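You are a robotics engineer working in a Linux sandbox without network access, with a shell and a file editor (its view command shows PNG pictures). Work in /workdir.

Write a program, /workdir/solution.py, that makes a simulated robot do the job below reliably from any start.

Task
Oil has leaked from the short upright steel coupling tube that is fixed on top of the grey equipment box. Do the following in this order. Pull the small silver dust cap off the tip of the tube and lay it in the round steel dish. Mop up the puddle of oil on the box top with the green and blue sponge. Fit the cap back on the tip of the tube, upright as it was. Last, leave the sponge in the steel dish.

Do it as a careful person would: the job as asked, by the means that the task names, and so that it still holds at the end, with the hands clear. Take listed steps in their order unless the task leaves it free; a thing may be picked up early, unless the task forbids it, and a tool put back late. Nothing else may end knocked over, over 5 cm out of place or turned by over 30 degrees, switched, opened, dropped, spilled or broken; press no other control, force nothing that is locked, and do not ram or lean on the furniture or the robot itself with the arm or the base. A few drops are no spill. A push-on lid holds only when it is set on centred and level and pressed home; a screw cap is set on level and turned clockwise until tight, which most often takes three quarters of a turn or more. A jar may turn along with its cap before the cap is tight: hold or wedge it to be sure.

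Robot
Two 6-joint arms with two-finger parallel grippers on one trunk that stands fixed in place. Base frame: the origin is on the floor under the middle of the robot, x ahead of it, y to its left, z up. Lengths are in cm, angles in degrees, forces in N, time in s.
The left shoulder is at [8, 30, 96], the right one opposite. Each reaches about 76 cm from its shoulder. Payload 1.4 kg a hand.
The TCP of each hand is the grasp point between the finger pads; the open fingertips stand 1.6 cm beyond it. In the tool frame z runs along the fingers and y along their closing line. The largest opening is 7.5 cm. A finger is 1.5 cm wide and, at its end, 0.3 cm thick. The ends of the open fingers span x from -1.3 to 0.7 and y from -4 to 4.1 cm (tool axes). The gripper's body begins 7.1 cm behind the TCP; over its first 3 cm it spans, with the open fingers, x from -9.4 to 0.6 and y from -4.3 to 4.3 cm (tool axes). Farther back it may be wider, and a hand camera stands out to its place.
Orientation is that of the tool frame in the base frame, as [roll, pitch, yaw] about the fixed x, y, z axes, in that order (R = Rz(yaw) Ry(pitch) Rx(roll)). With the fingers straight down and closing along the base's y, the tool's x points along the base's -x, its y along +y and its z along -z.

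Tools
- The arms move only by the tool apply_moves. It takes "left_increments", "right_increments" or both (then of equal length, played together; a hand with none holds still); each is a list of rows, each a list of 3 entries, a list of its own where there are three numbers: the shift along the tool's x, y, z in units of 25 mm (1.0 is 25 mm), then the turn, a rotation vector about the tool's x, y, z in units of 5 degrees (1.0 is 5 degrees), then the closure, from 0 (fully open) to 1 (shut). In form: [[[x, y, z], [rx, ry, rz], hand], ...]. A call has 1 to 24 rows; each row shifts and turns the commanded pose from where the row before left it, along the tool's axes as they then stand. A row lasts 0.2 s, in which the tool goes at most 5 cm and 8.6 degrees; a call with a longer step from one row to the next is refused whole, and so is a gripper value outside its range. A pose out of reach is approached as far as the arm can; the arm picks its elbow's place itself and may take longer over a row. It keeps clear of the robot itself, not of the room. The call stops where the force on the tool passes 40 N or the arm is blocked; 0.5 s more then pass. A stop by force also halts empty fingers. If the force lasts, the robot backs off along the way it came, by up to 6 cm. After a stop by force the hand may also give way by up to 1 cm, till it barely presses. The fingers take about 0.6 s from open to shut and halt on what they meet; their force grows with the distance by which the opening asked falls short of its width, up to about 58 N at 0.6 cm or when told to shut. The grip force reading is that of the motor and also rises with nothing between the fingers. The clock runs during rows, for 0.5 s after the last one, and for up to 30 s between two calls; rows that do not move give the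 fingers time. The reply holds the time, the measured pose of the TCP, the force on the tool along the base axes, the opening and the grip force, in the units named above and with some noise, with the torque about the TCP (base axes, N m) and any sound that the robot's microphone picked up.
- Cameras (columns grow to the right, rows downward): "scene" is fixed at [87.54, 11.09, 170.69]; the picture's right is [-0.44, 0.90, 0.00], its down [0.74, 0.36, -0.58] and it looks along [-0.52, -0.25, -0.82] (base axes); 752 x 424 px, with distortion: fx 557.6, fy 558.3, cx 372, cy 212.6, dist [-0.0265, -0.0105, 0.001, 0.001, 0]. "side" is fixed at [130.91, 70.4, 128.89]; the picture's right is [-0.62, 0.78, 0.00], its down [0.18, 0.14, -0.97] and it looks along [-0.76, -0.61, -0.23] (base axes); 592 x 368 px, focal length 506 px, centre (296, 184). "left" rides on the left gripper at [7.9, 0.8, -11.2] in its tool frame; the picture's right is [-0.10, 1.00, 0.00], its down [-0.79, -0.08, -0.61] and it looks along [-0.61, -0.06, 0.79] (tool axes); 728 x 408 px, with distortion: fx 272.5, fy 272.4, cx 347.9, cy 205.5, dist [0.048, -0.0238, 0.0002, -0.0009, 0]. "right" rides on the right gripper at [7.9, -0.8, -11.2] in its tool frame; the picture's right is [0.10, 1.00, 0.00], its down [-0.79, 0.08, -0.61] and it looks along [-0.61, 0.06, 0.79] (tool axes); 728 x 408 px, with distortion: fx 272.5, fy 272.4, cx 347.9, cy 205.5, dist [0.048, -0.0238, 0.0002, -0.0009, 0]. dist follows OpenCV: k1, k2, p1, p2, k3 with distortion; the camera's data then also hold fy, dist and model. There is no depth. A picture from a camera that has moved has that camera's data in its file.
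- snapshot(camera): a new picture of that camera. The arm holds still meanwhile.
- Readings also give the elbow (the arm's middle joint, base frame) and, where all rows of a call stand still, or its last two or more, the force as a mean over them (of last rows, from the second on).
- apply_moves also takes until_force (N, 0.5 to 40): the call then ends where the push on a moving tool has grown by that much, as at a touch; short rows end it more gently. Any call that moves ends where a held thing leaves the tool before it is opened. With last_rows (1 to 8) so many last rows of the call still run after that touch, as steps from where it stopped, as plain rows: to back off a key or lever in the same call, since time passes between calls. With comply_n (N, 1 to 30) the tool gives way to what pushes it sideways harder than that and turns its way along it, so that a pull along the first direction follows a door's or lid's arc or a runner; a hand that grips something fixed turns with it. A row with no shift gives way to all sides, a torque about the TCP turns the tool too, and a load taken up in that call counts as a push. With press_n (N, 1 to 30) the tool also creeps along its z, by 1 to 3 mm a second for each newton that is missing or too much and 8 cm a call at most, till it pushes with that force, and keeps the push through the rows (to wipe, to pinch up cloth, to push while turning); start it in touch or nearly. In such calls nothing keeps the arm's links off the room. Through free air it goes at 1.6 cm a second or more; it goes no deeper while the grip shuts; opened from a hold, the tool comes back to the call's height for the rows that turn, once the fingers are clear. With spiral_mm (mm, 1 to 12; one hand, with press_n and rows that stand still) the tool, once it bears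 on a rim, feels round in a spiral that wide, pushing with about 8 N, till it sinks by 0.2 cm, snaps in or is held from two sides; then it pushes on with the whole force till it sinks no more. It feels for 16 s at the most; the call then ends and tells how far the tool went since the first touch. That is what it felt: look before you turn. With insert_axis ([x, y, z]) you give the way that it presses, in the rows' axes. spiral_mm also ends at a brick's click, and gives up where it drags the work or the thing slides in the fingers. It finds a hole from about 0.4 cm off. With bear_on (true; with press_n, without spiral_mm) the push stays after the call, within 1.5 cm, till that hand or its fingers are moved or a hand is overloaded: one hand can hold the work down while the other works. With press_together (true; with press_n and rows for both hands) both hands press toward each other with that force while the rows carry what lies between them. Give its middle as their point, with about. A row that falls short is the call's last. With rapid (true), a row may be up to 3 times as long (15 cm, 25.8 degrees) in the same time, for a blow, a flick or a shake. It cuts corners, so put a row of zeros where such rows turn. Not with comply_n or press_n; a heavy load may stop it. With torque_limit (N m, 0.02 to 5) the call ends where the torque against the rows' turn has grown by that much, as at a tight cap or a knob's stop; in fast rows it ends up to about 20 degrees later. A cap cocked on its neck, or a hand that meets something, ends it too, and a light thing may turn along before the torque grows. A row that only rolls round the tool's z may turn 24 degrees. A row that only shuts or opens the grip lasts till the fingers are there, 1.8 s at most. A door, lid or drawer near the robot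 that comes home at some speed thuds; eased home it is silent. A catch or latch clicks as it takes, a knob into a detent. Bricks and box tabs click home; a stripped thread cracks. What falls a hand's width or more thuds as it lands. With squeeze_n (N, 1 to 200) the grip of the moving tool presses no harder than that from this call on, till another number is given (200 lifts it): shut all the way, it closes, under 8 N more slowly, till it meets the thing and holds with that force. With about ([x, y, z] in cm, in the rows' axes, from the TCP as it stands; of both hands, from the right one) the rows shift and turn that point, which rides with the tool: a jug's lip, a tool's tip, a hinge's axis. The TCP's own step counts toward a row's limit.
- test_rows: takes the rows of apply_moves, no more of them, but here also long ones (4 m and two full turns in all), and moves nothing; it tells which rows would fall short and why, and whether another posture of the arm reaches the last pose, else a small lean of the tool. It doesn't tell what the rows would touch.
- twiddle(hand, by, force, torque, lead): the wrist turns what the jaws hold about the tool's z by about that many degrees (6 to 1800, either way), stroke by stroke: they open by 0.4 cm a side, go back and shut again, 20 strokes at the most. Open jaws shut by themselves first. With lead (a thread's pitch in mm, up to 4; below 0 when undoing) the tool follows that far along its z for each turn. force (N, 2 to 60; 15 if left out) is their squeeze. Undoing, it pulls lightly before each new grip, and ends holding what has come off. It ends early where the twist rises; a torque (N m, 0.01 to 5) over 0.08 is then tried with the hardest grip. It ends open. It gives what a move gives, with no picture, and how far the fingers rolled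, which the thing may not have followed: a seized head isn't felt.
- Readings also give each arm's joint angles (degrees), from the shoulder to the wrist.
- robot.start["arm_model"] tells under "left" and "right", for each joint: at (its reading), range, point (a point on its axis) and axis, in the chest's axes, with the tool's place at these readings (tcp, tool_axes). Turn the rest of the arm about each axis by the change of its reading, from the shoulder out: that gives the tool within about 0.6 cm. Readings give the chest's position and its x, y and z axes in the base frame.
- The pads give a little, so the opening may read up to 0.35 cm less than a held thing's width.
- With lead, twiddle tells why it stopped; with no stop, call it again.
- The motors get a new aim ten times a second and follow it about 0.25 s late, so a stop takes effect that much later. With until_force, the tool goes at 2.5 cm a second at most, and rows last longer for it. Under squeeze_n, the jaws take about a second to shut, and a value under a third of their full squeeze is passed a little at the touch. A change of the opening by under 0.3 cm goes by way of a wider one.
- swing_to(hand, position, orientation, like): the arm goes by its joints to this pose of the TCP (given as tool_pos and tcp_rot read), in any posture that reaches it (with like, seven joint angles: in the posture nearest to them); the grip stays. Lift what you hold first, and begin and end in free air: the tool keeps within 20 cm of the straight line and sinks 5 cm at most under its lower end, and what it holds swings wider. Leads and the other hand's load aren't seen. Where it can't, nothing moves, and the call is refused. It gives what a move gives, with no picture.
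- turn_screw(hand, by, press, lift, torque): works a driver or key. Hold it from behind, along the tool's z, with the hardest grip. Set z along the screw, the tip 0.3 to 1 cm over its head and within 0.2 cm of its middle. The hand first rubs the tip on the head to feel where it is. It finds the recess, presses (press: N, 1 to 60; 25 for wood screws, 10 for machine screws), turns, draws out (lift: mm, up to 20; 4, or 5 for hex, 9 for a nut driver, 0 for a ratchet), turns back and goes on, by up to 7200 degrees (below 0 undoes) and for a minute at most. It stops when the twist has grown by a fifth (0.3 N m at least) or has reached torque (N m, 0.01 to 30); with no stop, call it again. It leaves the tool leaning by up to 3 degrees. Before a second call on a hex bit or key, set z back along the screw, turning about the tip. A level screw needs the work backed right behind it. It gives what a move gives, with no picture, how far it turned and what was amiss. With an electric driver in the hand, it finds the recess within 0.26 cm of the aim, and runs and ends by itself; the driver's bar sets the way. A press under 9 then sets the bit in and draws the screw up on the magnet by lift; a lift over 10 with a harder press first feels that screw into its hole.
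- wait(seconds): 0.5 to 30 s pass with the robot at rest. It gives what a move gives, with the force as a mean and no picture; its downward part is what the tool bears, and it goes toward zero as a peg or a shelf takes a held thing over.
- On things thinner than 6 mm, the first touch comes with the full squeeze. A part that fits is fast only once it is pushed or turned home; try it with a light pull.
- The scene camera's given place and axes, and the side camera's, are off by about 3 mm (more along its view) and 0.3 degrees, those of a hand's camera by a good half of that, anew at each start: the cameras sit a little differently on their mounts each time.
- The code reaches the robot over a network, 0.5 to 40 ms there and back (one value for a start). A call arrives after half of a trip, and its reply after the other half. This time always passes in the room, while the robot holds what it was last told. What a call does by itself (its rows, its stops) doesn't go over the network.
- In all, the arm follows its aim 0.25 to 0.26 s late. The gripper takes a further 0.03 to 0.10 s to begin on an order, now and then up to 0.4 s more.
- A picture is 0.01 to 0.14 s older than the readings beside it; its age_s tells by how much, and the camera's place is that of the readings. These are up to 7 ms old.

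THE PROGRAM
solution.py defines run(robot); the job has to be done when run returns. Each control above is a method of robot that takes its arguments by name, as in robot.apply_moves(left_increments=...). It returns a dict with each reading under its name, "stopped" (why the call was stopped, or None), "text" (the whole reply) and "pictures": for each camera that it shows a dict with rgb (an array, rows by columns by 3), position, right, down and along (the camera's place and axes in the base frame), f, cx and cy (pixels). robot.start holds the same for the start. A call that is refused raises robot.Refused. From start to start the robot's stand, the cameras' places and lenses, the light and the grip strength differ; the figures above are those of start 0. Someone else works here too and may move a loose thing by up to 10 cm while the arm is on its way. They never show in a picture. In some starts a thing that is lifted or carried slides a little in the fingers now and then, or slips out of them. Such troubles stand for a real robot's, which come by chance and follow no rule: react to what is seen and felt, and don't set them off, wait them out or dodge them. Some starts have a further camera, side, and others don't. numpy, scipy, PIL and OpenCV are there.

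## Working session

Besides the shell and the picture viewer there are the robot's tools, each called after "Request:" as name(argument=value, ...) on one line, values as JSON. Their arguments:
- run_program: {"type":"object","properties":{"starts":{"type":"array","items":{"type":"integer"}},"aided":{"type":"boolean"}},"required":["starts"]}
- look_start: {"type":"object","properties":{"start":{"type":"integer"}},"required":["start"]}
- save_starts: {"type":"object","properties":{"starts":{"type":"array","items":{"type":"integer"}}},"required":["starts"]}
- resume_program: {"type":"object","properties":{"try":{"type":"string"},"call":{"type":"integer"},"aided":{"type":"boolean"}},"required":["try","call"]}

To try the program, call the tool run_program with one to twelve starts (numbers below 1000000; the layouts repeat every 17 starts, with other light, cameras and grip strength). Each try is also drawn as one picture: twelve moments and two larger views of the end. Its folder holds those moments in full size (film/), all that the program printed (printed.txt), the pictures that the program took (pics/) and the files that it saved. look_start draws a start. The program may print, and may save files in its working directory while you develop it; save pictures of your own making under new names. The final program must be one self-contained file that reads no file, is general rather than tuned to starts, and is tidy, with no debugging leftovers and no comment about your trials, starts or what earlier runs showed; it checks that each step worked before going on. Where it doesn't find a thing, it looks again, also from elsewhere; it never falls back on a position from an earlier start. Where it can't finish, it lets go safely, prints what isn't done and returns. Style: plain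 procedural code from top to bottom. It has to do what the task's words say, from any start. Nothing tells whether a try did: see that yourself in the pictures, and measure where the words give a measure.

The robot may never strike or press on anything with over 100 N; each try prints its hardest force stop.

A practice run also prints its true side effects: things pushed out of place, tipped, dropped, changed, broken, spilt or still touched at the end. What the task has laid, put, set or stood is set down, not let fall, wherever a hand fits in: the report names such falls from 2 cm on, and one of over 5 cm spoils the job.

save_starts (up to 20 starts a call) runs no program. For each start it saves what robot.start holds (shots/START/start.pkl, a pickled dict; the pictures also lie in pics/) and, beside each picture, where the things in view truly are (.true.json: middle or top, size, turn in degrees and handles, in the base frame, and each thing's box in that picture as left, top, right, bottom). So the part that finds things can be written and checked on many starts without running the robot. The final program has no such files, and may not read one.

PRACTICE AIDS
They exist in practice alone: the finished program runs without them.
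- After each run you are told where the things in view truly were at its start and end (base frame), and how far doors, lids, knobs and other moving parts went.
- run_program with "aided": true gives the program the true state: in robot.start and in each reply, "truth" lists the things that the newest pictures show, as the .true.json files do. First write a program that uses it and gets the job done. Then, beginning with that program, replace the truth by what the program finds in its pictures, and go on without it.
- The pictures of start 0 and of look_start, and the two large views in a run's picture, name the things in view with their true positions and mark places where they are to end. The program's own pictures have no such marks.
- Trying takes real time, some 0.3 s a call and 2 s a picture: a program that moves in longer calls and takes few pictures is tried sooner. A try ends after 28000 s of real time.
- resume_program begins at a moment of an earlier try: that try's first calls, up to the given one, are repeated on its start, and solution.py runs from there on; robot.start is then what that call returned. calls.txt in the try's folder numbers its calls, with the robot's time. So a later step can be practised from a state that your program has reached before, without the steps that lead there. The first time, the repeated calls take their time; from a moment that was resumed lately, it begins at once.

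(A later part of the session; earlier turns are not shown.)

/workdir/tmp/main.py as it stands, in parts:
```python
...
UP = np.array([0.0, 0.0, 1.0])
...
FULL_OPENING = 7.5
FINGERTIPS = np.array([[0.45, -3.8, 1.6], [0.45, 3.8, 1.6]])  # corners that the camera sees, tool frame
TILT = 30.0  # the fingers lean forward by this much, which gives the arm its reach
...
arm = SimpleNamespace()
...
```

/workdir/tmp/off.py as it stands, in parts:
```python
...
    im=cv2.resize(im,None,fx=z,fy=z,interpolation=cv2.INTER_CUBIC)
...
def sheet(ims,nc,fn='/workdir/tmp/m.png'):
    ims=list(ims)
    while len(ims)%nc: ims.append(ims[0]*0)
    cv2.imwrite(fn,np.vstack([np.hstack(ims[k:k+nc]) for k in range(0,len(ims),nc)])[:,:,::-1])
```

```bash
    steps = np.radians(np.arange(-8, 8.01, 0.25))
    tries = np.stack(np.meshgrid(steps, steps, [1.0]), -1).reshape(-1, 3)
    up = tries[(np.exp(-0.5 * (tries @ normals.T / spread) ** 2) @ length).argmax()]
    for _ in range(8):
        weighted = normals[:, :2].T * np.exp(-0.25 * (normals @ up / spread) ** 2) / spread ** 2
        information = weighted @ normals[:, :2] + np.eye(2)
        up = np.r_[np.linalg.solve(information, -weighted @ normals[:, 2]), 1]
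    return up / norm(up) if np.linalg.eigvalsh(information)[0] > np.radians(0.5) ** -2 else None


def look():
    """A picture from the hand, with the camera's pose set plumb."""
    view = make_view(arm.robot.snapshot(camera="right")["pictures"]["right"])
    up = true_vertical(view)
    if up is not None:
        arm.skew = arm.turn.T @ turned(np.cross(up, UP)) @ arm.turn
    fix = arm.turn @ arm.skew @ arm.turn.T
    view.axes = view.axes @ fix.T
    view.position = arm.tcp + fix @ (view.position - arm.tcp + arm.turn @ arm.camera_shift)
    return view


def look_at(point, back, height, side=0.0):
    """Look from that far behind, above and left of a point, leaning the hand as the reach demands."""
    yaw = bearing(point)
    goal = point - back * heading(yaw) + side * across(yaw) + height * UP
    for tilt in range(int(TILT), 70, 5):
        if reachable(goal, facing(bearing(goal), tilt)):
            rise(min(goal[2], world.clear))
            go(goal, facing(bearing(goal), tilt), within=1.0)
            break
    return look()


def calibrate_camera(views):
    """Find the camera's true place on the hand from the tips of the open fingers. The last view is the present one."""
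    view, zoom, half = views[-1], 4, 14
    grey = np.max([cv2.cvtColor(v.rgb, cv2.COLOR_RGB2GRAY) for v in views], axis=0)
    turn = arm.turn @ arm.skew
    tips, seen = arm.tcp + FINGERTIPS @ turn.T, []
    for corner in project(view, tips).round().astype(int) - half:
        patch = grey[corner[1]:corner[1] + 2 * half, corner[0]:corner[0] + 2 * half]
        patch = cv2.resize(patch, None, fx=zoom, fy=zoom, interpolation=cv2.INTER_CUBIC)
        dark = (patch < np.percentile(patch, [5, 60]).mean()).astype(np.uint8)
        _, labels, stats, _ = cv2.connectedComponentsWithStats(dark)
        v, u = np.nonzero(labels == 1 + stats[1:, cv2.CC_STAT_AREA].argmax())
        seen.append(corner + (np.array([u[v < v.min() + 2 * zoom].mean(), v.min()]) + 0.5) / zoom - 0.5)
    away = np.eye(3) - np.einsum("ni,nj->nij", *[rays(view, seen)] * 2)
    shift = np.linalg.solve(away.sum(0), np.einsum("nij,nj->i", away, tips - view.position))
    if norm(shift) < 0.8:
        arm.camera_shift = arm.camera_shift + turn.T @ shift


# ---------------------------------------------------------------- finding the round steel things by their edges

def arc(radius, z, first, last, count):
    """Points and tangents on a level circle; angle zero faces the camera."""
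    a = np.radians(np.linspace(first, last, count))
    return np.c_[radius * np.cos(a), radius * np.sin(a), np.full(count, z), -np.sin(a), np.cos(a), np.zeros(count)]


def flanks(radius, low, high, count):
    """Points and tangents on both outlines of an upright cylinder."""
    return np.array([[0.08 * radius, side * radius, z, 0, 0, 1] for side in (-1, 1) for z in np.linspace(low, high, count)])


COLLAR = np.vstack([arc(1.45, 3.39, -130, 130, 18), arc(1.47, 2.66, -70, 70, 12), arc(1.57, 1.51, -70, 70, 12),
                    flanks(1.7, 1.8, 2.3, 4), flanks(1.6, 2.7, 3.2, 4)])
BARE_TUBE = np.vstack([COLLAR, flanks(0.88, 3.7, 4.3, 6)])
CAPPED_TUBE = np.vstack([COLLAR, arc(0.99, 5.01, 0, 345, 24), arc(1.12, 3.54, -70, 70, 12), flanks(1.12, 3.7, 4.8, 8)])
HELD_CAP = np.vstack([arc(1.12, 0, -75, 75, 16), arc(1.02, 1.58, -45, 45, 8), arc(1.05, 1.69, 135, 225, 10)])
CAP = np.vstack([arc(1.12, 0, -70, 70, 8), arc(1.02, 1.58, -70, 70, 12), arc(1.05, 1.69, 100, 260, 16),
                 flanks(1.12, 0.2, 1.4, 6)])
DISH = np.vstack([arc(7.4, 4.33, 0, 350, 36), arc(7.1, 4.02, 5, 355, 36), arc(6.2, 1.62, 95, 265, 18)])


def edge_field(view, blur):
    """Strength and doubled direction of the picture's edges, much the same for faint and strong ones."""
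    if blur not in view.edges:
        image = cv2.GaussianBlur(view.rgb.astype(np.float32), (0, 0), blur)
        gx, gy = cv2.Scharr(image, -1, 1, 0) / 32, cv2.Scharr(image, -1, 0, 1) / 32
        xx, xy, yy = (gx * gx).mean(2), (gx * gy).mean(2), (gy * gy).mean(2)
        size = np.sqrt(xx + yy) + 1e-6
        view.edges[blur] = np.dstack([xx - yy, 2 * xy]) / (size * (size + 6 / max(blur, 1)))[..., None]
    return view.edges[blur]


def match(view, model, places, blur):
    """How well the model's edges show with its foot at each place: 1 at best, 0 by chance."""
    scores = []
    for chunk in np.array_split(places, len(places) // 3000 + 1):
        toward = (view.position - chunk) * [1, 1, 0]
        toward /= norm(toward, axis=1, keepdims=True)
        frames = np.stack([toward, np.cross(UP, toward), np.broadcast_to(UP, toward.shape)], axis=1)
        points = chunk[:, None] + model[:, :3] @ frames
        pixels = project(view, points)
        tx, ty = np.moveaxis(project(view, points + 0.05 * model[:, 3:] @ frames) - pixels, -1, 0)
        field = cv2.remap(edge_field(view, blur), pixels.astype(np.float32), None, cv2.INTER_LINEAR)
        agreement = (field[..., 0] * (ty * ty - tx * tx) - field[..., 1] * 2 * tx * ty) / (tx * tx + ty * ty + 1e-12)
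        scores.append(agreement.mean(1))
    return np.concatenate(scores)


def refine(view, model, place, sideways, deep=0.0, level=False):
    """The best place and its score within that much across and along the line of sight; with level, at the same height."""
    z, pixel = place[2], norm(place - view.position) / view.lens[0, 0]
    for step, blur in ((pixel, 1.0), (pixel / 3, 0.7), (pixel / 9, 0.7)):
        sight = (place - view.position) / norm(place - view.position)
        right = np.cross(sight, UP) / norm(sight[:2])
        steps = step * np.arange(-round(sideways / step), round(sideways / step) + 1)
        offsets = np.stack(np.meshgrid(steps, steps, np.linspace(-deep, deep, 9 if deep else 1)), -1).reshape(-1, 3)
        places = place + offsets @ np.array([right, np.cross(sight, right), sight])
        if level:
            places = view.position + (places - view.position) * (z - view.position[2]) / (places[:, 2:] - view.position[2])
        scores = match(view, model, places, blur)
        place, sideways, deep = places[scores.argmax()], 1.4 * step, deep / 3
    return place, scores.max()


def search(view, model, centre, radius, deep=0.0):
    """The best place and its score within a radius of the centre, at or about its height."""
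    rows, columns = view.rgb.shape[:2]
    sight = rays(view, np.mgrid[0:columns:2, -40:rows:2].reshape(2, -1).T)
    sight = sight[sight[:, 2] < -0.25]
    places = view.position + sight * (centre[2] - view.position[2]) / sight[:, 2:]
    places = places[apart(places, centre) < radius]
    if not len(places):
        return centre, 0.0
    scores, found = match(view, model, places, 1.5), []
    for _ in range(4):
        place = places[scores.argmax()]
        scores[apart(places, place) < 0.6] = -1
        found.append(refine(view, model, place, norm(place - view.position) / 90, deep, level=not deep))
    return max(found, key=lambda item: item[1])


# ---------------------------------------------------------------- finding the sponge and the oil by their colours

def balanced(view):
    """The picture without its colour cast."""
    image = cv2.GaussianBlur(view.rgb.astype(np.float32), (0, 0), 0.6)
    greys = image[::4, ::4].reshape(-1, 3)
    greys = greys[(greys.min(1) > 50) & (greys.max(1) < 235)]
    return image / np.median(greys / greys.mean(1, keepdims=True), axis=0)


def green_layer():
    """Corner points of the sponge's green layer, from the middle of its top."""
    a = np.radians([0, 30, 60, 90])
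    corner = np.c_[SPONGE_LENGTH / 2 - 0.7 + 0.7 * np.cos(a), SPONGE_WIDTH / 2 - 0.61 + 0.7 * np.sin(a)]
    return np.array([[sx * x, sy * y, z] for x, y in corner for sx in (-1, 1) for sy in (-1, 1) for z in (0, -0.52)])


def outline_misfit(pose, view, outline, layer):
    """Pixels by which each point of the outline lies outside the green layer in that pose."""
    local = (pose[:3] + layer @ turned(pose[3] * UP).T - view.position) @ view.axes.T
    flat = local[:, :2] / np.maximum(local[:, 2:], 0.1)
    hull = flat[cv2.convexHull(flat.astype(np.float32), returnPoints=False).ravel()]
    sides = np.roll(hull, -1, axis=0) - hull
    normals = sides[:, ::-1] * [1, -1] / (norm(sides, axis=1, keepdims=True) + 1e-9)
    return (outline @ normals.T - (normals * hull).sum(1)).max(1) * view.lens[0, 0] + 0.8


def see_sponge(view):
    """The middle of the sponge's top and the direction of its length, or None."""
    red, green, blue = np.moveaxis(balanced(view), 2, 0)
    mask = ((green - np.maximum(red, blue)) / (green + 10) > 0.15).astype(np.uint8)
    contours = cv2.findContours(cv2.morphologyEx(mask, cv2.MORPH_OPEN, np.ones((3, 3))),
                                cv2.RETR_EXTERNAL, cv2.CHAIN_APPROX_NONE)[0]
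    for contour in sorted(contours, key=cv2.contourArea, reverse=True)[:3]:
        pixels = contour[:, 0]
        inside = (pixels.min(1) > 1) & (pixels < np.array(mask.shape[::-1]) - 2).all(1)
        if cv2.contourArea(contour) < 250 or inside.mean() < 0.75:
            continue
        sight = rays(view, pixels[inside])
        if sight[:, 2].max() > -0.05:
            continue
        middle, (a, b), angle = cv2.minAreaRect((sight[:, :2] / -sight[:, 2:]).astype(np.float32))
        drop = np.sqrt(1.1 * SPONGE_LENGTH * SPONGE_WIDTH / (a * b))
        local = sight @ view.axes.T
        fits = [least_squares(outline_misfit, np.r_[view.position + drop * np.r_[middle, -1], np.radians(angle + extra)],
                              loss="cauchy", x_scale=[1, 1, 1, 0.1], max_nfev=40,
                              args=(view, local[:, :2] / local[:, 2:], green_layer())) for extra in (0, 90)]
        best = min(fits, key=lambda fit: fit.cost)
        if np.mean(abs(best.fun) < 1.5) > 0.7:
            top, yaw = best.x[:3], best.x[3]
            return top, bearing(top) + (yaw - bearing(top) + np.pi / 2) % np.pi - np.pi / 2
    return None


def see_oil(views, centre, radius):
    """Points of the box top that look olive in two views. Reflections move from view to view."""
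    steps = np.arange(-radius, radius, 0.1)
    points = centre + np.stack(np.meshgrid(steps, steps, [0.0]), -1)[:, :, 0]
    votes = np.zeros(points.shape[:2])
    for view in views:
        patch = cv2.remap(balanced(view), project(view, points).astype(np.float32), None, cv2.INTER_LINEAR)
        red, green, blue = np.moveaxis(cv2.GaussianBlur(patch, (0, 0), 1.2), 2, 0)
        votes += ((green - blue - 1.5 * abs(red - green + 2)) / (green + 10) > 0.06) & (green < 215)
    mask = ((votes >= 2) & (apart(points, centre) < radius)).astype(np.uint8)
    return points[cv2.morphologyEx(mask, cv2.MORPH_OPEN, np.ones((3, 3))) > 0]


# ---------------------------------------------------------------- finding things, with the arm's help

def look_around(point):
    """Views of the box top about a point, from one place after another."""
    for side in (0, -10, 10, -20, 20):
        yield look_at(at_height(point, world.top), 10, 17, side)


def survey(robot):
    """Find the height of the box top, the sponge, the tube, the dish and the oil."""
    world.clear = arm.tcp[2] + 10
    rise(world.clear)
    seen = see_sponge(make_view(robot.snapshot(camera="scene")["pictures"]["scene"]))
    middle = seen[0] if seen else arm.points[0] + 45 * heading(0.4)
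    world.top = (middle[2] if seen else world.clear - 8) - SPONGE_HEIGHT
    views, tubes, dishes, seen = [], [], [], None
    for view in look_around(middle):
        views.append(view)
        seen = seen or see_sponge(view)
        if seen and len(views) > 1:
            foot = seen[0] - SPONGE_HEIGHT * UP
            for earlier in views[len(tubes):]:
                tubes.append(search(earlier, CAPPED_TUBE, foot, 40, deep=1.5))
                dishes.append(search(earlier, DISH, foot, 40, deep=1.5))
            tube, dish = (max(found, key=lambda item: item[1]) for found in (tubes, dishes))
            oil = see_oil(views, at_height(tube[0], foot[2]), 22)
            if tube[1] > 0.4 and dish[1] > 0.35 and len(oil) > 300:
                calibrate_camera(views)
                world.sponge, world.tube, world.dish, world.oil = seen[0], tube[0], dish[0], np.median(oil, axis=0)
                world.top, world.clear = foot[2], foot[2] + DISH_RIM + 3.8
                return
    raise Failed("the sponge, the tube, the dish and the oil were not all found")


def find_dish(height):
    """Bring the hand over the dish, wherever it stands now."""
    for back, above, side in ((4, 0, 0), (4, 0, 0), (10, 6, 0), (4, 0, 0), (10, 6, -10), (4, 0, 0), (10, 6, 10), (4, 0, 0)):
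        view = look_at(at_height(world.dish, world.top), back, height + above, side)
        place, score = search(view, DISH, at_height(world.dish, world.top), 14, deep=1.0)
        if score > 0.33:
            moved, world.dish = apart(place, world.dish), place
            if moved < 2 and not above:
                return view
    raise Failed("the dish was not found")


def find_sponge():
    seen = see_sponge(look_at(at_height(world.sponge, world.top), 6, 12))
    views = look_around(world.sponge)
    while not seen:
        view = next(views, None)
        if view is None:
            raise Failed("the sponge was not found")
        seen = see_sponge(view)
    return seen


def find_oil():
    centre = at_height(world.oil, world.top)
    return see_oil([look_at(centre, 3, 11, side) for side in (5, 0, -5)], centre, 10)


# ---------------------------------------------------------------- the cap

def grip_point(foot):
    """Where the TCP stands to hold a cap: the fingertips end a little above its foot."""
    return foot - 0.6 * heading(bearing(foot)) + 2.05 * UP


def in_hand(point):
    return (arm.turn @ arm.skew).T @ (point - arm.tcp)


def held_point(offset):
    return arm.tcp + arm.turn @ arm.skew @ offset


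def pull_cap_off():
    view = look_at(world.tube, 4, 12)
    world.tube, score = search(view, CAPPED_TUBE, world.tube, 3, deep=1.0)
    turn = facing(bearing(world.tube))
    for attempt in range(4):
        set_fingers(4.5)
        for above in (2.5, 0):
            go(grip_point(world.tube + CAP_SEAT * UP) + above * UP, turn, 2 * SLOW, within=0.15)
            world.tube, score = refine(look(), CAPPED_TUBE, world.tube, 0.6, 0.5)
        go(grip_point(world.tube + CAP_SEAT * UP) + 0.1 * attempt * UP, turn, SLOW, within=0.1)
        if not grasp(CAP_WIDTH, 40, 0.3):
            continue
        world.tube, score = refine(look(), COLLAR, world.tube, 0.5)
        world.top, world.held, seat = world.tube[2], in_hand(world.tube + CAP_SEAT * UP), arm.tcp
        for pull in (3, 6, 9, 12, 16, 20, 25):
            move(seat + 0.5 * UP, turn, SLOW, push=-pull, free=False)
            if arm.tcp[2] > seat[2] + 1.5:
                go(at_height(seat, world.clear), turn, 2 * SLOW)
                look()
                return
        relax()
    raise Failed("the cap does not come off")


def lay_cap_in_dish():
    find_dish(world.clear - world.top)
    turn = facing(bearing(world.dish))
    goal = world.dish + DISH_FLOOR * UP - turn @ world.held
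    go(at_height(goal, world.clear), turn)
    look()
    go(goal + 0.8 * UP, turn, 2 * SLOW, within=0.3)
    world.cap = set_down(goal, turn, 4.5) + turn @ world.held
    rise(world.clear, 2 * SLOW)
    refine(look(), CAP, world.cap, 1.0, level=True)


def pick_cap_up():
    set_fingers(4.5)
    view = find_dish(11)
    search(view, CAP, at_height(world.dish, world.cap[2]), 6)
    turn = facing(bearing(world.cap))
    for above in (7, 3, 0):
        go(grip_point(world.cap) + above * UP, turn, 2 * SLOW, within=0.1)
        refine(look(), CAP, world.cap, 0.6, level=True)
    if not grasp(CAP_WIDTH, 40, 0.3):
        raise Failed("the cap was not gripped")
    world.held = in_hand(world.cap)
    rise(world.clear, 2 * SLOW)
    refine(look(), HELD_CAP, held_point(world.held), 0.5)


def fit_cap():
    yaw = bearing(world.tube)
    turn = facing(yaw)
    go(at_height(world.tube - turn @ world.held, world.clear), turn)
    for nudge in (0, -0.15, 0.15, -0.3, 0.3, -0.45, 0.45):
        for _ in range(4):
            view = look()
            tube, score = refine(view, BARE_TUBE, world.tube, 0.7)
            cap, score = refine(view, HELD_CAP, held_point(world.held), 0.4)
            miss = tube + (TUBE_TIP + 0.5) * UP + nudge * heading(yaw) - cap
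            if norm(miss[:2]) < 0.05 and abs(miss[2]) < 0.3:
                break
            go(arm.tcp + miss, turn, SLOW, within=0.1)
        seat = arm.tcp + tube + CAP_SEAT * UP + nudge * heading(yaw) - cap
        move(seat, turn, SLOW / 2, free=False)
        look()
        if arm.tcp[2] < seat[2] + 0.6:
            seat = arm.tcp
            for push in (3, 6, 9, 12, 15):
                move(seat - 0.1 * UP, turn, SLOW, push=push, free=False)
            move(seat, turn, SLOW, free=False)
            move(seat, turn, SLOW, push=-3, free=False)
            relax()
            set_fingers(4.5)
            rise(world.clear + 1, 2 * SLOW)
            refine(look(), CAPPED_TUBE, world.tube, 0.6, 0.5)
            return
        move(seat + 2 * UP, turn, SLOW, free=False)
    raise Failed("the cap does not go on the tube")


# ---------------------------------------------------------------- the sponge

def pick_sponge_up():
    """Grip the sponge across its width. Gives the place and direction in which it lay."""
    for _ in range(4):
        set_fingers(FULL_OPENING)
        top, yaw = find_sponge()
        for above in (4.0, 2.3):
            go(top - 0.4 * heading(yaw) + above * UP, facing(yaw), within=0.2)
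            seen = see_sponge(look())
            if not seen or apart(seen[0], top) > 1.5:
                break
            top, yaw = seen
        else:
            goal = top - 0.4 * heading(yaw) - 0.6 * UP
            go(goal + 2.9 * UP, facing(yaw), SLOW, within=0.12)
            move(goal, facing(yaw), SLOW, free=False)
            if norm(arm.tcp - goal) < 0.6 and grasp(SPONGE_WIDTH - 0.3, 15, 0.8):
                world.sponge, world.held = top, in_hand(top)
                look()
                return top, yaw
            set_fingers(FULL_OPENING)
        rise(world.clear)
    raise Failed("the sponge was not gripped")


def clear_of_things(middle, yaw):
    """The nearest place for the sponge's middle that keeps it off the tube and the dish."""
    frame = np.array([heading(yaw), across(yaw)])
    half = np.array([SPONGE_LENGTH, SPONGE_WIDTH + 1]) / 2
    for thing, radius in ((world.tube, TUBE_RADIUS), (world.dish, DISH_RADIUS)):
        offset = frame @ (thing - middle)
        gap = offset - np.clip(offset, -half, half)
        while norm(gap) < radius + 1.2:
            middle = middle - 0.1 * (offset / norm(offset)) @ frame
            offset = frame @ (thing - middle)
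            gap = offset - np.clip(offset, -half, half)
    return middle


def wipe(oil):
    """Rub the held sponge over these points, lane by lane."""
    centre = at_height(oil.mean(0), world.top + SPONGE_HEIGHT)
    yaw = bearing(centre)
    turn = facing(yaw)
    along, side = (oil - centre) @ heading(yaw), (oil - centre) @ across(yaw)
    path = []
    for number, lane in enumerate(np.linspace(side.max(), side.min(), int(np.ptp(side) / 2.2) + 2)):
        for end in (along.min() - 1, along.max() + 1)[::(-1) ** number]:
            path.append(clear_of_things(centre + end * heading(yaw) + 0.85 * lane * across(yaw), yaw) - turn @ world.held)
    rise(arm.tcp[2] + 1.5, 2 * SLOW)
    go(path[0] + 1.5 * UP, turn)
    move(path[0], turn, SLOW, free=False)
    for point in path:
        if not move(point, turn, 2 * SLOW, push=3, free=False):
            break
    relax()
    look()
    move(at_height(arm.tcp, path[0][2] + 1.5), turn, SLOW, free=False)


def put_sponge(top, yaw, carry):
    """Carry the sponge with its top at that height and set it down."""
    turn = facing(yaw)
    goal = top - turn @ world.held
    rise(goal[2] + carry)
    go(goal + carry * UP, turn)
    look()
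    go(goal + 0.8 * UP, turn, 2 * SLOW, within=0.3)
    set_down(goal, turn, FULL_OPENING)
    world.sponge = top
    rise(world.clear + 1, 2 * SLOW)


def mop():
    for _ in range(4):
        oil = find_oil()
        if len(oil) < 10:
            return
        top, yaw = pick_sponge_up()
        wipe(oil)
        put_sponge(top, yaw, 1.5)
    raise Failed("some oil is left")


def leave_sponge_in_dish():
    find_dish(11)
    top, yaw = pick_sponge_up()
    put_sponge(world.dish + (DISH_FLOOR + SPONGE_HEIGHT) * UP, bearing(world.dish), DISH_RIM - DISH_FLOOR + 1.3)
    see_sponge(look_at(world.dish, 6, 14))


def run(robot):
    start_arm(robot)
    try:
        park_left_arm(robot)
        survey(robot)
        pull_cap_off()
        lay_cap_in_dish()
        mop()
        pick_cap_up()
        fit_cap()
        leave_sponge_in_dish()
    except (Failed, Slipped) as trouble:
        print("Not done:", repr(trouble))
        look()
        robot.snapshot(camera="scene")
E
cat > tmp/dev.py <<'E'


# ======== practice-only logging
import pickle, sys, traceback, time
np.set_printoptions(precision=2, suppress=True, linewidth=220)
_LOG, _CALLS, _TR = [], [], []
_N = [0]
def _fmt(x):
    if isinstance(x, np.ndarray): return str(x) if x.size <= 6 else f"<{x.shape}>"
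    if isinstance(x, (float, np.floating)): return f"{x:.2f}"
    if isinstance(x, (tuple, list)): return "(" + ", ".join(map(_fmt, x[:4])) + ")"
    if isinstance(x, SimpleNamespace): return "view"
    return str(x)
def _truth(r):
    return " ".join(f"{o['name'].split()[-1]}{o['centre']}/{o.get('tilt')}" for o in r.get("truth") or [] if o["name"] in ("coupling dust cap", "sponge"))
class _Robot:
    def __init__(s, r): s.r, s.start, s.Refused, s.last = r, r.start, r.Refused, r.start
    def apply_moves(s, **k):
        r = s.r.apply_moves(**k); s.last = r; _N[0] += 1
        extra = [l[:160] for l in r["text"].split("\n") if not l.startswith(("t:", "left", "right_", "chest", "right joints"))]
        _CALLS.append(dict(n=_N[0], command=arm.command, r={a: b for a, b in r.items() if a != "pictures"}))
        _TR.append(f"      #{_N[0]} t{r['t']} {r['right_tool_pos']} {r['right_tcp_rot']} gap {r['right_finger_gap']}/{r['right_finger_force']} {extra or ''} {_truth(r)}")
        return r
    def wait(s, **k):
        _N[0] += 1; r = s.r.wait(**k); s.last = r; return r
    def snapshot(s, camera):
        r = s.r.snapshot(camera=camera); _N[0] += 1
        f = sys._getframe(1); tag = []
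        while f:
            if f.f_code.co_name not in ("look", "look_at", "_w", "<listcomp>", "look_around", "_run", "run") and f.f_code.co_filename == sys._getframe().f_code.co_filename: tag.append(f.f_code.co_name)
            f = f.f_back
        _LOG.append(dict(tag="<".join(tag), cam=camera, pic=r["pictures"][camera], truth=r.get("truth"), r={a: b for a, b in s.last.items() if a != "pictures"}, shift=arm.camera_shift, world=dict(vars(world)), n=_N[0]))
        _TR.append(f"    shot {len(_LOG) - 1} {camera} {_LOG[-1]['tag']}")
        return r
_MODELS = {id(v): k for k, v in list(globals().items()) if isinstance(v, np.ndarray) and v.ndim == 2}
_D = [0]
def _wrap(name, quiet=False, head=False):
    fn = globals()[name]
    def _w(*a, **k):
        if head: _TR.append(f"== {name}")
        _D[0] += quiet
        try: out = fn(*a, **k)
        finally: _D[0] -= quiet
        if name == "move": _TR.append(f"    move {a[0]} {k or ''} err {arm.tcp - a[0]} fr {np.degrees(arm.friction)} b {np.degrees(arm.bias)}")
        elif name == "calibrate_camera": _TR.append(f"    camera_shift {arm.camera_shift}")
        elif not head and not _D[0]: _TR.append(f"    {name} {[_MODELS[id(x)] for x in a if id(x) in _MODELS]} -> {_fmt(out)}")
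        return out
    globals()[name] = _w
for _n in ("refine", "see_sponge", "see_oil", "move", "calibrate_camera", "grasp", "see_cap", "see_lying_cap"):
    if _n in globals(): _wrap(_n)
_wrap("search", True)
for _n in ("survey", "pull_cap_off", "lay_cap_in_dish", "mop", "pick_cap_up", "fit_cap", "leave_sponge_in_dish", "pick_sponge_up", "wipe", "put_sponge", "find_dish", "find_oil", "find_cap", "press_cap_home", "stand_cap_up", "let_go"):
    if _n in globals(): _wrap(_n, head=True)
_run = run
def run(robot):
    t0 = time.process_time()
    try: _run(_Robot(robot))
    except Exception: print(traceback.format_exc()[-900:])
    pickle.dump(_LOG, open("log.pkl", "wb")); pickle.dump(_CALLS, open("calls.pkl", "wb"))
    open("trace.txt", "w").write("\n".join(_TR) + "\n")
    print("calls", _N[0], "t", _CALLS[-1]["r"]["t"], "cpu", round(time.process_time() - t0), "sounds", [(c["n"], l[7:40]) for c in _CALLS for l in c["r"]["text"].split("\n") if l.startswith("heard")], "stops", [(c["n"], c["r"]["stopped"][:50]) for c in _CALLS if c["r"]["stopped"]])
E
cat > tmp/off.py <<'E'
import sys,pickle,time,os
sys.path.insert(0,'/workdir/tmp')
import main as m
from main import *
np.set_printoptions(precision=2,suppress=True,linewidth=220)
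class Fake:
    def __init__(s): s.start=pickle.load(open('/workdir/shots/0/start.pkl','rb'))
    def snapshot(s,camera): return {'pictures':{camera:s.pic}}
R=Fake(); start_arm(R)
def load(run): return pickle.load(open(f'/workdir/runs/{run}/log.pkl','rb'))
def view(e,shift=None):
    if e['cam']!='right': return make_view(e['pic'])
    take_readings(e['r']); R.pic=e['pic']
    if shift is not None: arm.camera_shift=np.array(shift,float)
    elif 'shift' in e: arm.camera_shift=e['shift']
    return look()
def tr(e,n): return np.array([o for o in e['truth'] if n in o['name']][0]['centre'])
def pts(v,model,p):
    t=(v.position-p)*[1,1,0];t/=norm(t); return project(v,p+model[:,:3]@np.array([t,np.cross(UP,t),UP]))
def draw(v,items,z=4,half=(45,55),tag='',mid=None):
    U=[pts(v,a,p) for a,p in items]; c=(np.vstack(U).mean(0) if mid is None else np.array(mid)).round().astype(int)
    im=cv2.copyMakeBorder(v.rgb,300,300,300,300,0)[c[1]+300-half[1]:c[1]+300+half[1],c[0]+300-half[0]:c[0]+300+half[0]]
    im=cv2.resize(im,None,fx=z,fy=z,interpolation=cv2.INTER_CUBIC)
    for u,col in zip(U,[(255,0,0),(0,255,0),(255,255,0)]):
        for q in (u-c+half+.5)*z-.5: cv2.circle(im,tuple(q.round().astype(int)),1,col,-1)
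    cv2.putText(im,tag,(3,15),0,.5,(255,0,255),1); return im
def sheet(ims,nc,fn='/workdir/tmp/m.png'):
    ims=list(ims)
    while len(ims)%nc: ims.append(ims[0]*0)
    cv2.imwrite(fn,np.vstack([np.hstack(ims[k:k+nc]) for k in range(0,len(ims),nc)])[:,:,::-1])
E
cat > tmp/t1.py <<'E'
from off import *
for s in (1,5,6,10,13,16):
    L=load(f'006_start{s}'); arm.camera_shift=np.zeros(3)
    V=[view(L[i]) for i in (0,2)]; calibrate_camera(V); print(s,'shift',arm.camera_shift)
    for i in (0,2):
        v=view(L[i]); t=time.time(); sp=see_sponge(v); foot=sp[0]-3.2*UP
        a=search(v,CAPPED_TUBE,foot,40,1.5); b=search(v,DISH,foot,40,1.5)
        print('  ',foot,a[0],round(a[1],2),b[0],round(b[1],2),round(time.time()-t,1))
    oil=see_oil(V,at_height(a[0],foot[2]),22); print('   oil',len(oil),oil.min(0),oil.max(0))
    print('  ',[ (refine(view(L[i]),CAPPED_TUBE,a[0],1,1)) for i in (4,5,6)],[see_sponge(view(L[i]))[0]-3.2*UP for i in (7,8)])
E
cd tmp; python t1.py | sed 's/np.float64//g;s/array//g'
```

```text
1 shift [-0.24  0.08  0.43]
   [42.34 -9.9  86.9 ] [ 55.13 -25.62  86.81] 0.47 [43.67  5.46 86.11] 0.48 1.1
   [ 42.38 -10.4   86.82] [ 55.03 -26.17  86.76] 0.44 [43.77  5.25 86.01] 0.54 1.0
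   oil 2490 [ 43.13 -24.17  86.82] [ 50.33 -17.87  86.82]
   [(([ 55.31, -26.46,  86.51]), (0.6115570455220646)), (([ 55.39, -26.38,  86.48]), (0.5967558199706586)), (([ 55.59, -26.43,  86.28]), (0.5277825551450561))] [([42.46, -9.91, 86.85]), ([ 42.62, -10.04,  86.69])]
5 shift [-0.3   0.16  0.31]
   [42.67 -5.77 86.52] [ 55.35 -21.89  86.1 ] 0.57 [44.58  9.75 85.63] 0.5 1.0
   [42.81 -5.85 86.41] [ 55.13 -21.86  86.25] 0.55 [54.83 25.77 86.09] 0.39 1.0
   oil 2995 [ 42.63 -20.66  86.41] [ 50.53 -13.56  86.41]
   [(([ 55.64, -21.55,  86.  ]), (0.6069556592087482)), (([ 55.69, -21.52,  85.98]), (0.6059732826858553)), (([ 55.73, -21.5 ,  85.89]), (0.5280592332240556))] [([42.79, -5.64, 86.57]), ([42.9 , -5.62, 86.43])]
6 shift [-0.22  0.1   0.2 ]
   [ 47.51 -10.26  86.8 ] [ 59.85 -26.27  86.81] 0.5 [49.08  4.8  86.13] 0.47 1.0
   [ 47.69 -10.53  86.71] [ 60.08 -26.61  86.61] 0.44 [49.41  5.07 85.93] 0.58 1.0
   oil 2992 [ 48.28 -24.81  86.71] [ 55.38 -18.11  86.71]
   [(([ 60.28, -26.55,  86.46]), (0.6219505433349691)), (([ 60.47, -26.46,  86.45]), (0.6122808329254351)), (([ 60.67, -26.49,  86.32]), (0.5538104612564423))] [([ 47.54, -10.08,  86.8 ]), ([ 47.69, -10.18,  86.67])]
10 shift [0. 0. 0.]
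   [ 41.99 -10.63  87.68] [ 53.99 -27.05  87.53] 0.5 [44.13  4.56 86.96] 0.45 1.0
   [ 42.33 -10.96  87.55] [ 54.66 -27.38  87.14] 0.4 [56.65 22.37 86.4 ] 0.37 1.0
   oil 2701 [ 42.36 -25.18  87.55] [ 49.86 -18.58  87.55]
   [(([ 54.71, -27.01,  87.29]), (0.5995501580830052)), (([ 54.71, -26.78,  87.23]), (0.6175865482148671)), (([ 54.89, -26.81,  87.06]), (0.5872223538314254))] [([ 41.8 , -10.02,  87.55]), ([41.9 , -9.95, 87.36])]
13 shift [-0.29 -0.05  0.37]
   [42.28 -4.87 87.23] [ 55.11 -20.65  86.99] 0.59 [43.79 10.7  86.31] 0.5 1.0
   [42.33 -5.27 87.13] [ 55.01 -20.98  86.95] 0.5 [55.09 28.49 86.08] 0.38 0.9
   oil 2841 [ 42.41 -19.68  87.13] [ 50.31 -12.58  87.13]
   [(([ 55.45, -21.36,  86.69]), (0.6342335915064446)), (([ 55.42, -21.42,  86.71]), (0.6269148876080426)), (([ 55.59, -21.36,  86.54]), (0.552252947383092))] [([42.4 , -4.86, 87.06]), ([42.52, -4.84, 86.88])]
16 shift [-0.45 -0.02  0.62]
   [42.54 -5.17 86.86] [ 55.43 -20.99  86.57] 0.51 [43.99 10.35 85.98] 0.49 0.9
   [42.54 -5.57 86.7 ] [ 55.31 -21.36  86.53] 0.5 [43.98 10.25 85.84] 0.55 1.0
   oil 2815 [ 42.61 -20.16  86.7 ] [ 50.41 -13.06  86.7 ]
   [(([ 55.4 , -21.49,  86.43]), (0.6135991648695048)), (([ 55.63, -21.23,  86.17]), (0.5978589239547892)), (([ 55.54, -21.18,  86.21]), (0.5724953071164203))] [([42.65, -5.21, 86.89]), ([42.74, -5.2 , 86.66])]
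```

```bash
cd /workdir/tmp; sed -i 's/\[\[0.45, -3.8, 1.6\], \[0.45, 3.8, 1.6\]\]/[[0.45, -3.93, 1.6], [0.45, 3.93, 1.6]]/' main.py; cat > t1.py <<'E'
from off import *
ims=[]
for s in (1,5,6,10,13,16):
    L=load(f'006_start{s}'); arm.camera_shift=np.zeros(3)
    V=[view(L[i]) for i in (0,2)]; calibrate_camera(V); print(s,'shift',arm.camera_shift)
    d=tr(L[9],'dish')-2.1*UP; t=tr(L[4],'cap')-4.3*UP; sp=tr(L[0],'sponge')+1.6*UP
    print('  dish',*[(lambda o:(o[0]-d,round(o[1],2)))(refine(view(L[i]),DISH,d,1.6,1.5)) for i in (0,2,7,8,9,10)])
    print('  tube',*[(lambda o:(o[0]-t,round(o[1],2)))(refine(view(L[i]),CAPPED_TUBE,t,1.2,1.5)) for i in (0,2,4,5,6)])
    print('  spon',*[see_sponge(view(L[i]))[0]-sp for i in (0,2,7,8)])
    if s in (1,5):
      for i in (0,2,7,9):
        v=view(L[i]); ims.append(draw(v,[(DISH,refine(v,DISH,d,1.6,1.5)[0])],3,(130,75)))
sheet(ims,2)
E
python t1.py | sed 's/np.float64//g;s/array//g;s/[()]//g;s/, /,/g'
```

```text
1 shift [0.   0.05 0.01]Traceback (most recent call last):
  File "/workdir/tmp/t1.py", line 6, in <module>
    d=tr(L[9],'dish')-2.1*UP; t=tr(L[4],'cap')-4.3*UP; sp=tr(L[0],'sponge')+1.6*UP
      ~~^^^^^^^^^^^^^
  File "/workdir/tmp/off.py", line 17, in tr
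    def tr(e,n): return np.array([o for o in e['truth'] if n in o['name']][0]['centre'])
                                 ~~~~~~~~~~~~~~~~~~~~~~~~~~~~~~~~~~~~~~~~~~~~^^^^^^^^^^
KeyError: 'centre'
```

View /workdir/tmp/m.png

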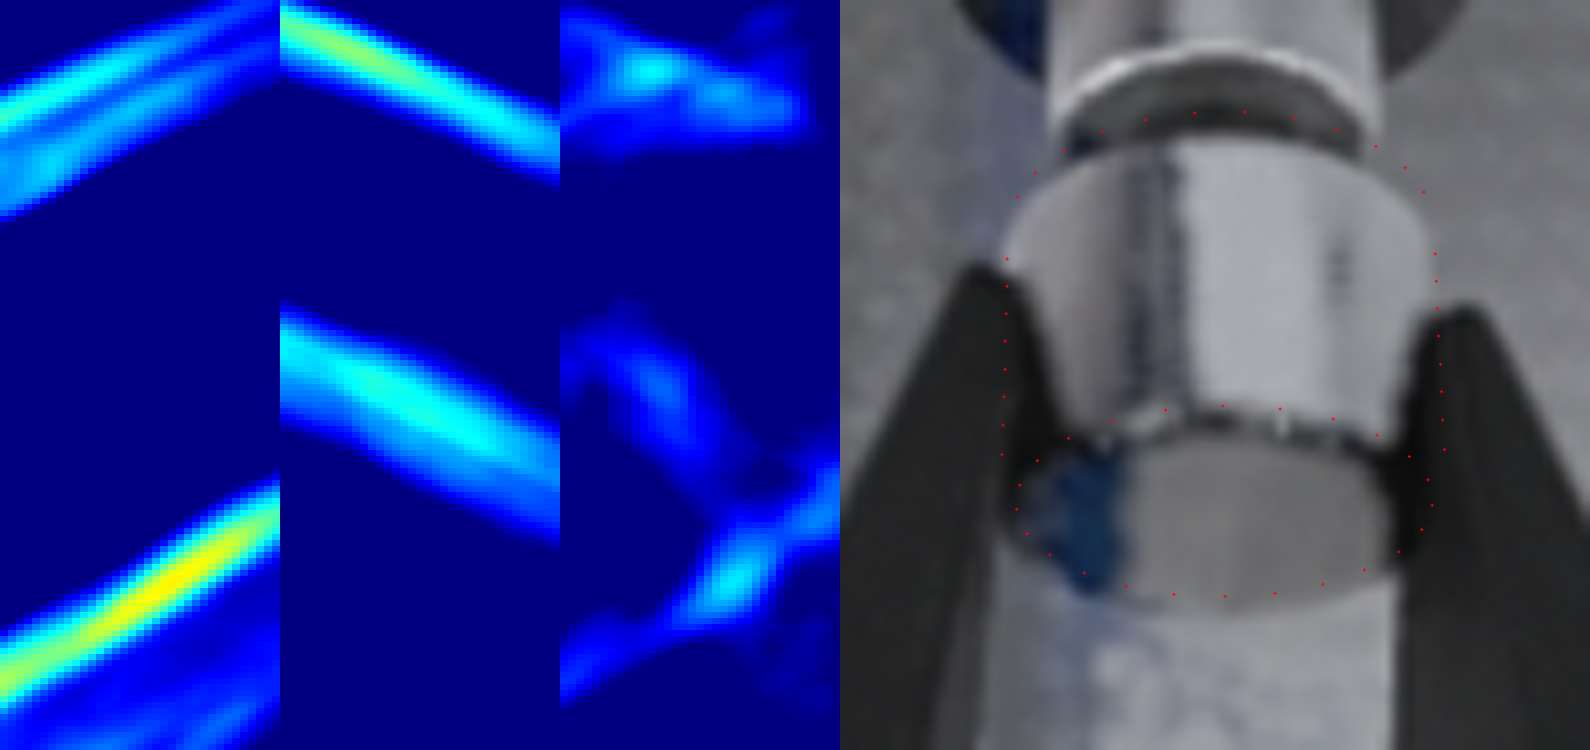

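```bash
cd /workdir/tmp; sed -i "s/if n in o\['name'\]\]/if n in o['name'] and 'centre' in o]/" off.py; python t1.py | sed 's/np.float64//g;s/array//g;s/[()]//g;s/, /,/g'
```

```text
1 shift [0.   0.05 0.01]
  dish [-0.08, 0.22,-0.25],0.48 [-0.07, 0.09,-0.33],0.54 [ 0.03, 0.14,-0.12],0.51 [ 0.2 ,-0.04,-0.23],0.47 [ 0.22, 0.27,-0.09],0.53 [0.26,0.34,0.05],0.55
  tube [-0.21, 0.66, 0.44],0.47 [-0.35, 0.22, 0.37],0.44 [-0.13,-0.03, 0.16],0.61 [-0.05, 0.06, 0.14],0.6 [ 0.16, 0.01,-0.08],0.53
  spon [-0.41 -0.13  0.54] [-0.43 -0.52  0.46] [-0.36  0.05  0.49] [-0.21 -0.07  0.32]
5 shift [-0.05  0.13 -0.12]
  dish [ 0.83,-0.53,-0.72],0.5 [ 0.83,-0.28,-0.8 ],0.56 [ 0.79,-0.75,-0.43],0.54 [ 0.88,-0.66,-0.48],0.53 [ 0.55,-0.42,-0.41],0.52 [ 0.54,-0.42,-0.31],0.52
  tube [ 0.07,-0.66,-0.31],0.57 [-0.2 ,-0.53,-0.18],0.55 [ 0.2 ,-0.15,-0.36],0.61 [ 0.28,-0.11,-0.39],0.61 [ 0.27,-0.1 ,-0.47],0.53
  spon [-0.08 -1.04  0.15] [ 0.   -1.02  0.04] [-0.05 -0.68  0.21] [ 0.06 -0.65  0.05]
6 shift [ 0.03  0.07 -0.24]
  dish [ 0.32,-0.4 ,-0.23],0.47 [ 0.59,-0.07,-0.42],0.58 [ 0.5 ,-0.05,-0.2 ],0.54 [ 0.62,-0.16,-0.23],0.5 [ 0.35, 0.12,-0.15],0.55 [ 0.38, 0.13,-0.01],0.54
  tube [-0.47, 0.  , 0.42],0.5 [-0.44,-0.23, 0.33],0.44 [-0.21,-0.12, 0.14],0.62 [ 0.05,-0.03, 0.1 ],0.61 [ 0.22,-0.05,-0.02],0.55
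  spon [-0.26 -0.48  0.44] [-0.13 -0.64  0.36] [-0.29 -0.12  0.45] [-0.14 -0.21  0.31]
10 shift [-0.23  0.32  0.17]
  dish [ 0.82,-0.02, 0.32],0.45 [ 1.36,-0.04, 0.06],0.57 [0.81,0.21,0.28],0.55 [0.82,0.34,0.22],0.47 [0.05,0.82,0.29],0.58 [-0.09, 0.89, 0.37],0.52
  tube [-0.96,-0.12, 0.92],0.5 [-0.26,-0.5 , 0.58],0.4 [-0.05,-0.17, 0.66],0.6 [-0.06, 0.06, 0.62],0.62 [0.17,0.03,0.41],0.59
  spon [-0.32 -0.21  1.03] [ 0.13 -0.58  0.91] [-0.32  0.3   0.9 ] [-0.21  0.37  0.71]
13 shift [-0.05 -0.07 -0.05]
  dish [ 0.06, 0.43,-0.02],0.5 [ 0.07, 0.5 ,-0.16],0.55 [0.15,0.05,0.13],0.55 [0.13,0.11,0.03],0.48 [0.07,0.57,0.14],0.61 [0.12,0.54,0.2 ],0.62
  tube [-0.12, 0.59, 0.59],0.58 [-0.5 , 0.34, 0.68],0.5 [-0.01, 0.03, 0.39],0.63 [ 0.03,-0.02, 0.36],0.63 [0.18,0.04,0.19],0.55
  spon [-0.45 -0.13  0.89] [-0.46 -0.44  0.78] [-0.42  0.11  0.71] [-0.3   0.13  0.52]
16 shift [-0.21 -0.05  0.2 ]
  dish [ 0.28, 0.09,-0.4 ],0.49 [ 0.18, 0.02,-0.5 ],0.55 [ 0.35,-0.23,-0.09],0.54 [ 0.28,-0.26,-0.17],0.49 [ 0.36, 0.16,-0.14],0.56 [0.47,0.21,0.01],0.56
  tube [0.34,0.24,0.07],0.51 [-0.05,-0.03, 0.14],0.5 [-0.05,-0.11, 0.1 ],0.61 [ 0.21, 0.16,-0.18],0.6 [ 0.14, 0.22,-0.17],0.57
  spon [-0.18 -0.44  0.49] [-0.25 -0.75  0.33] [-0.17 -0.24  0.53] [-0.08 -0.23  0.3 ]
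```

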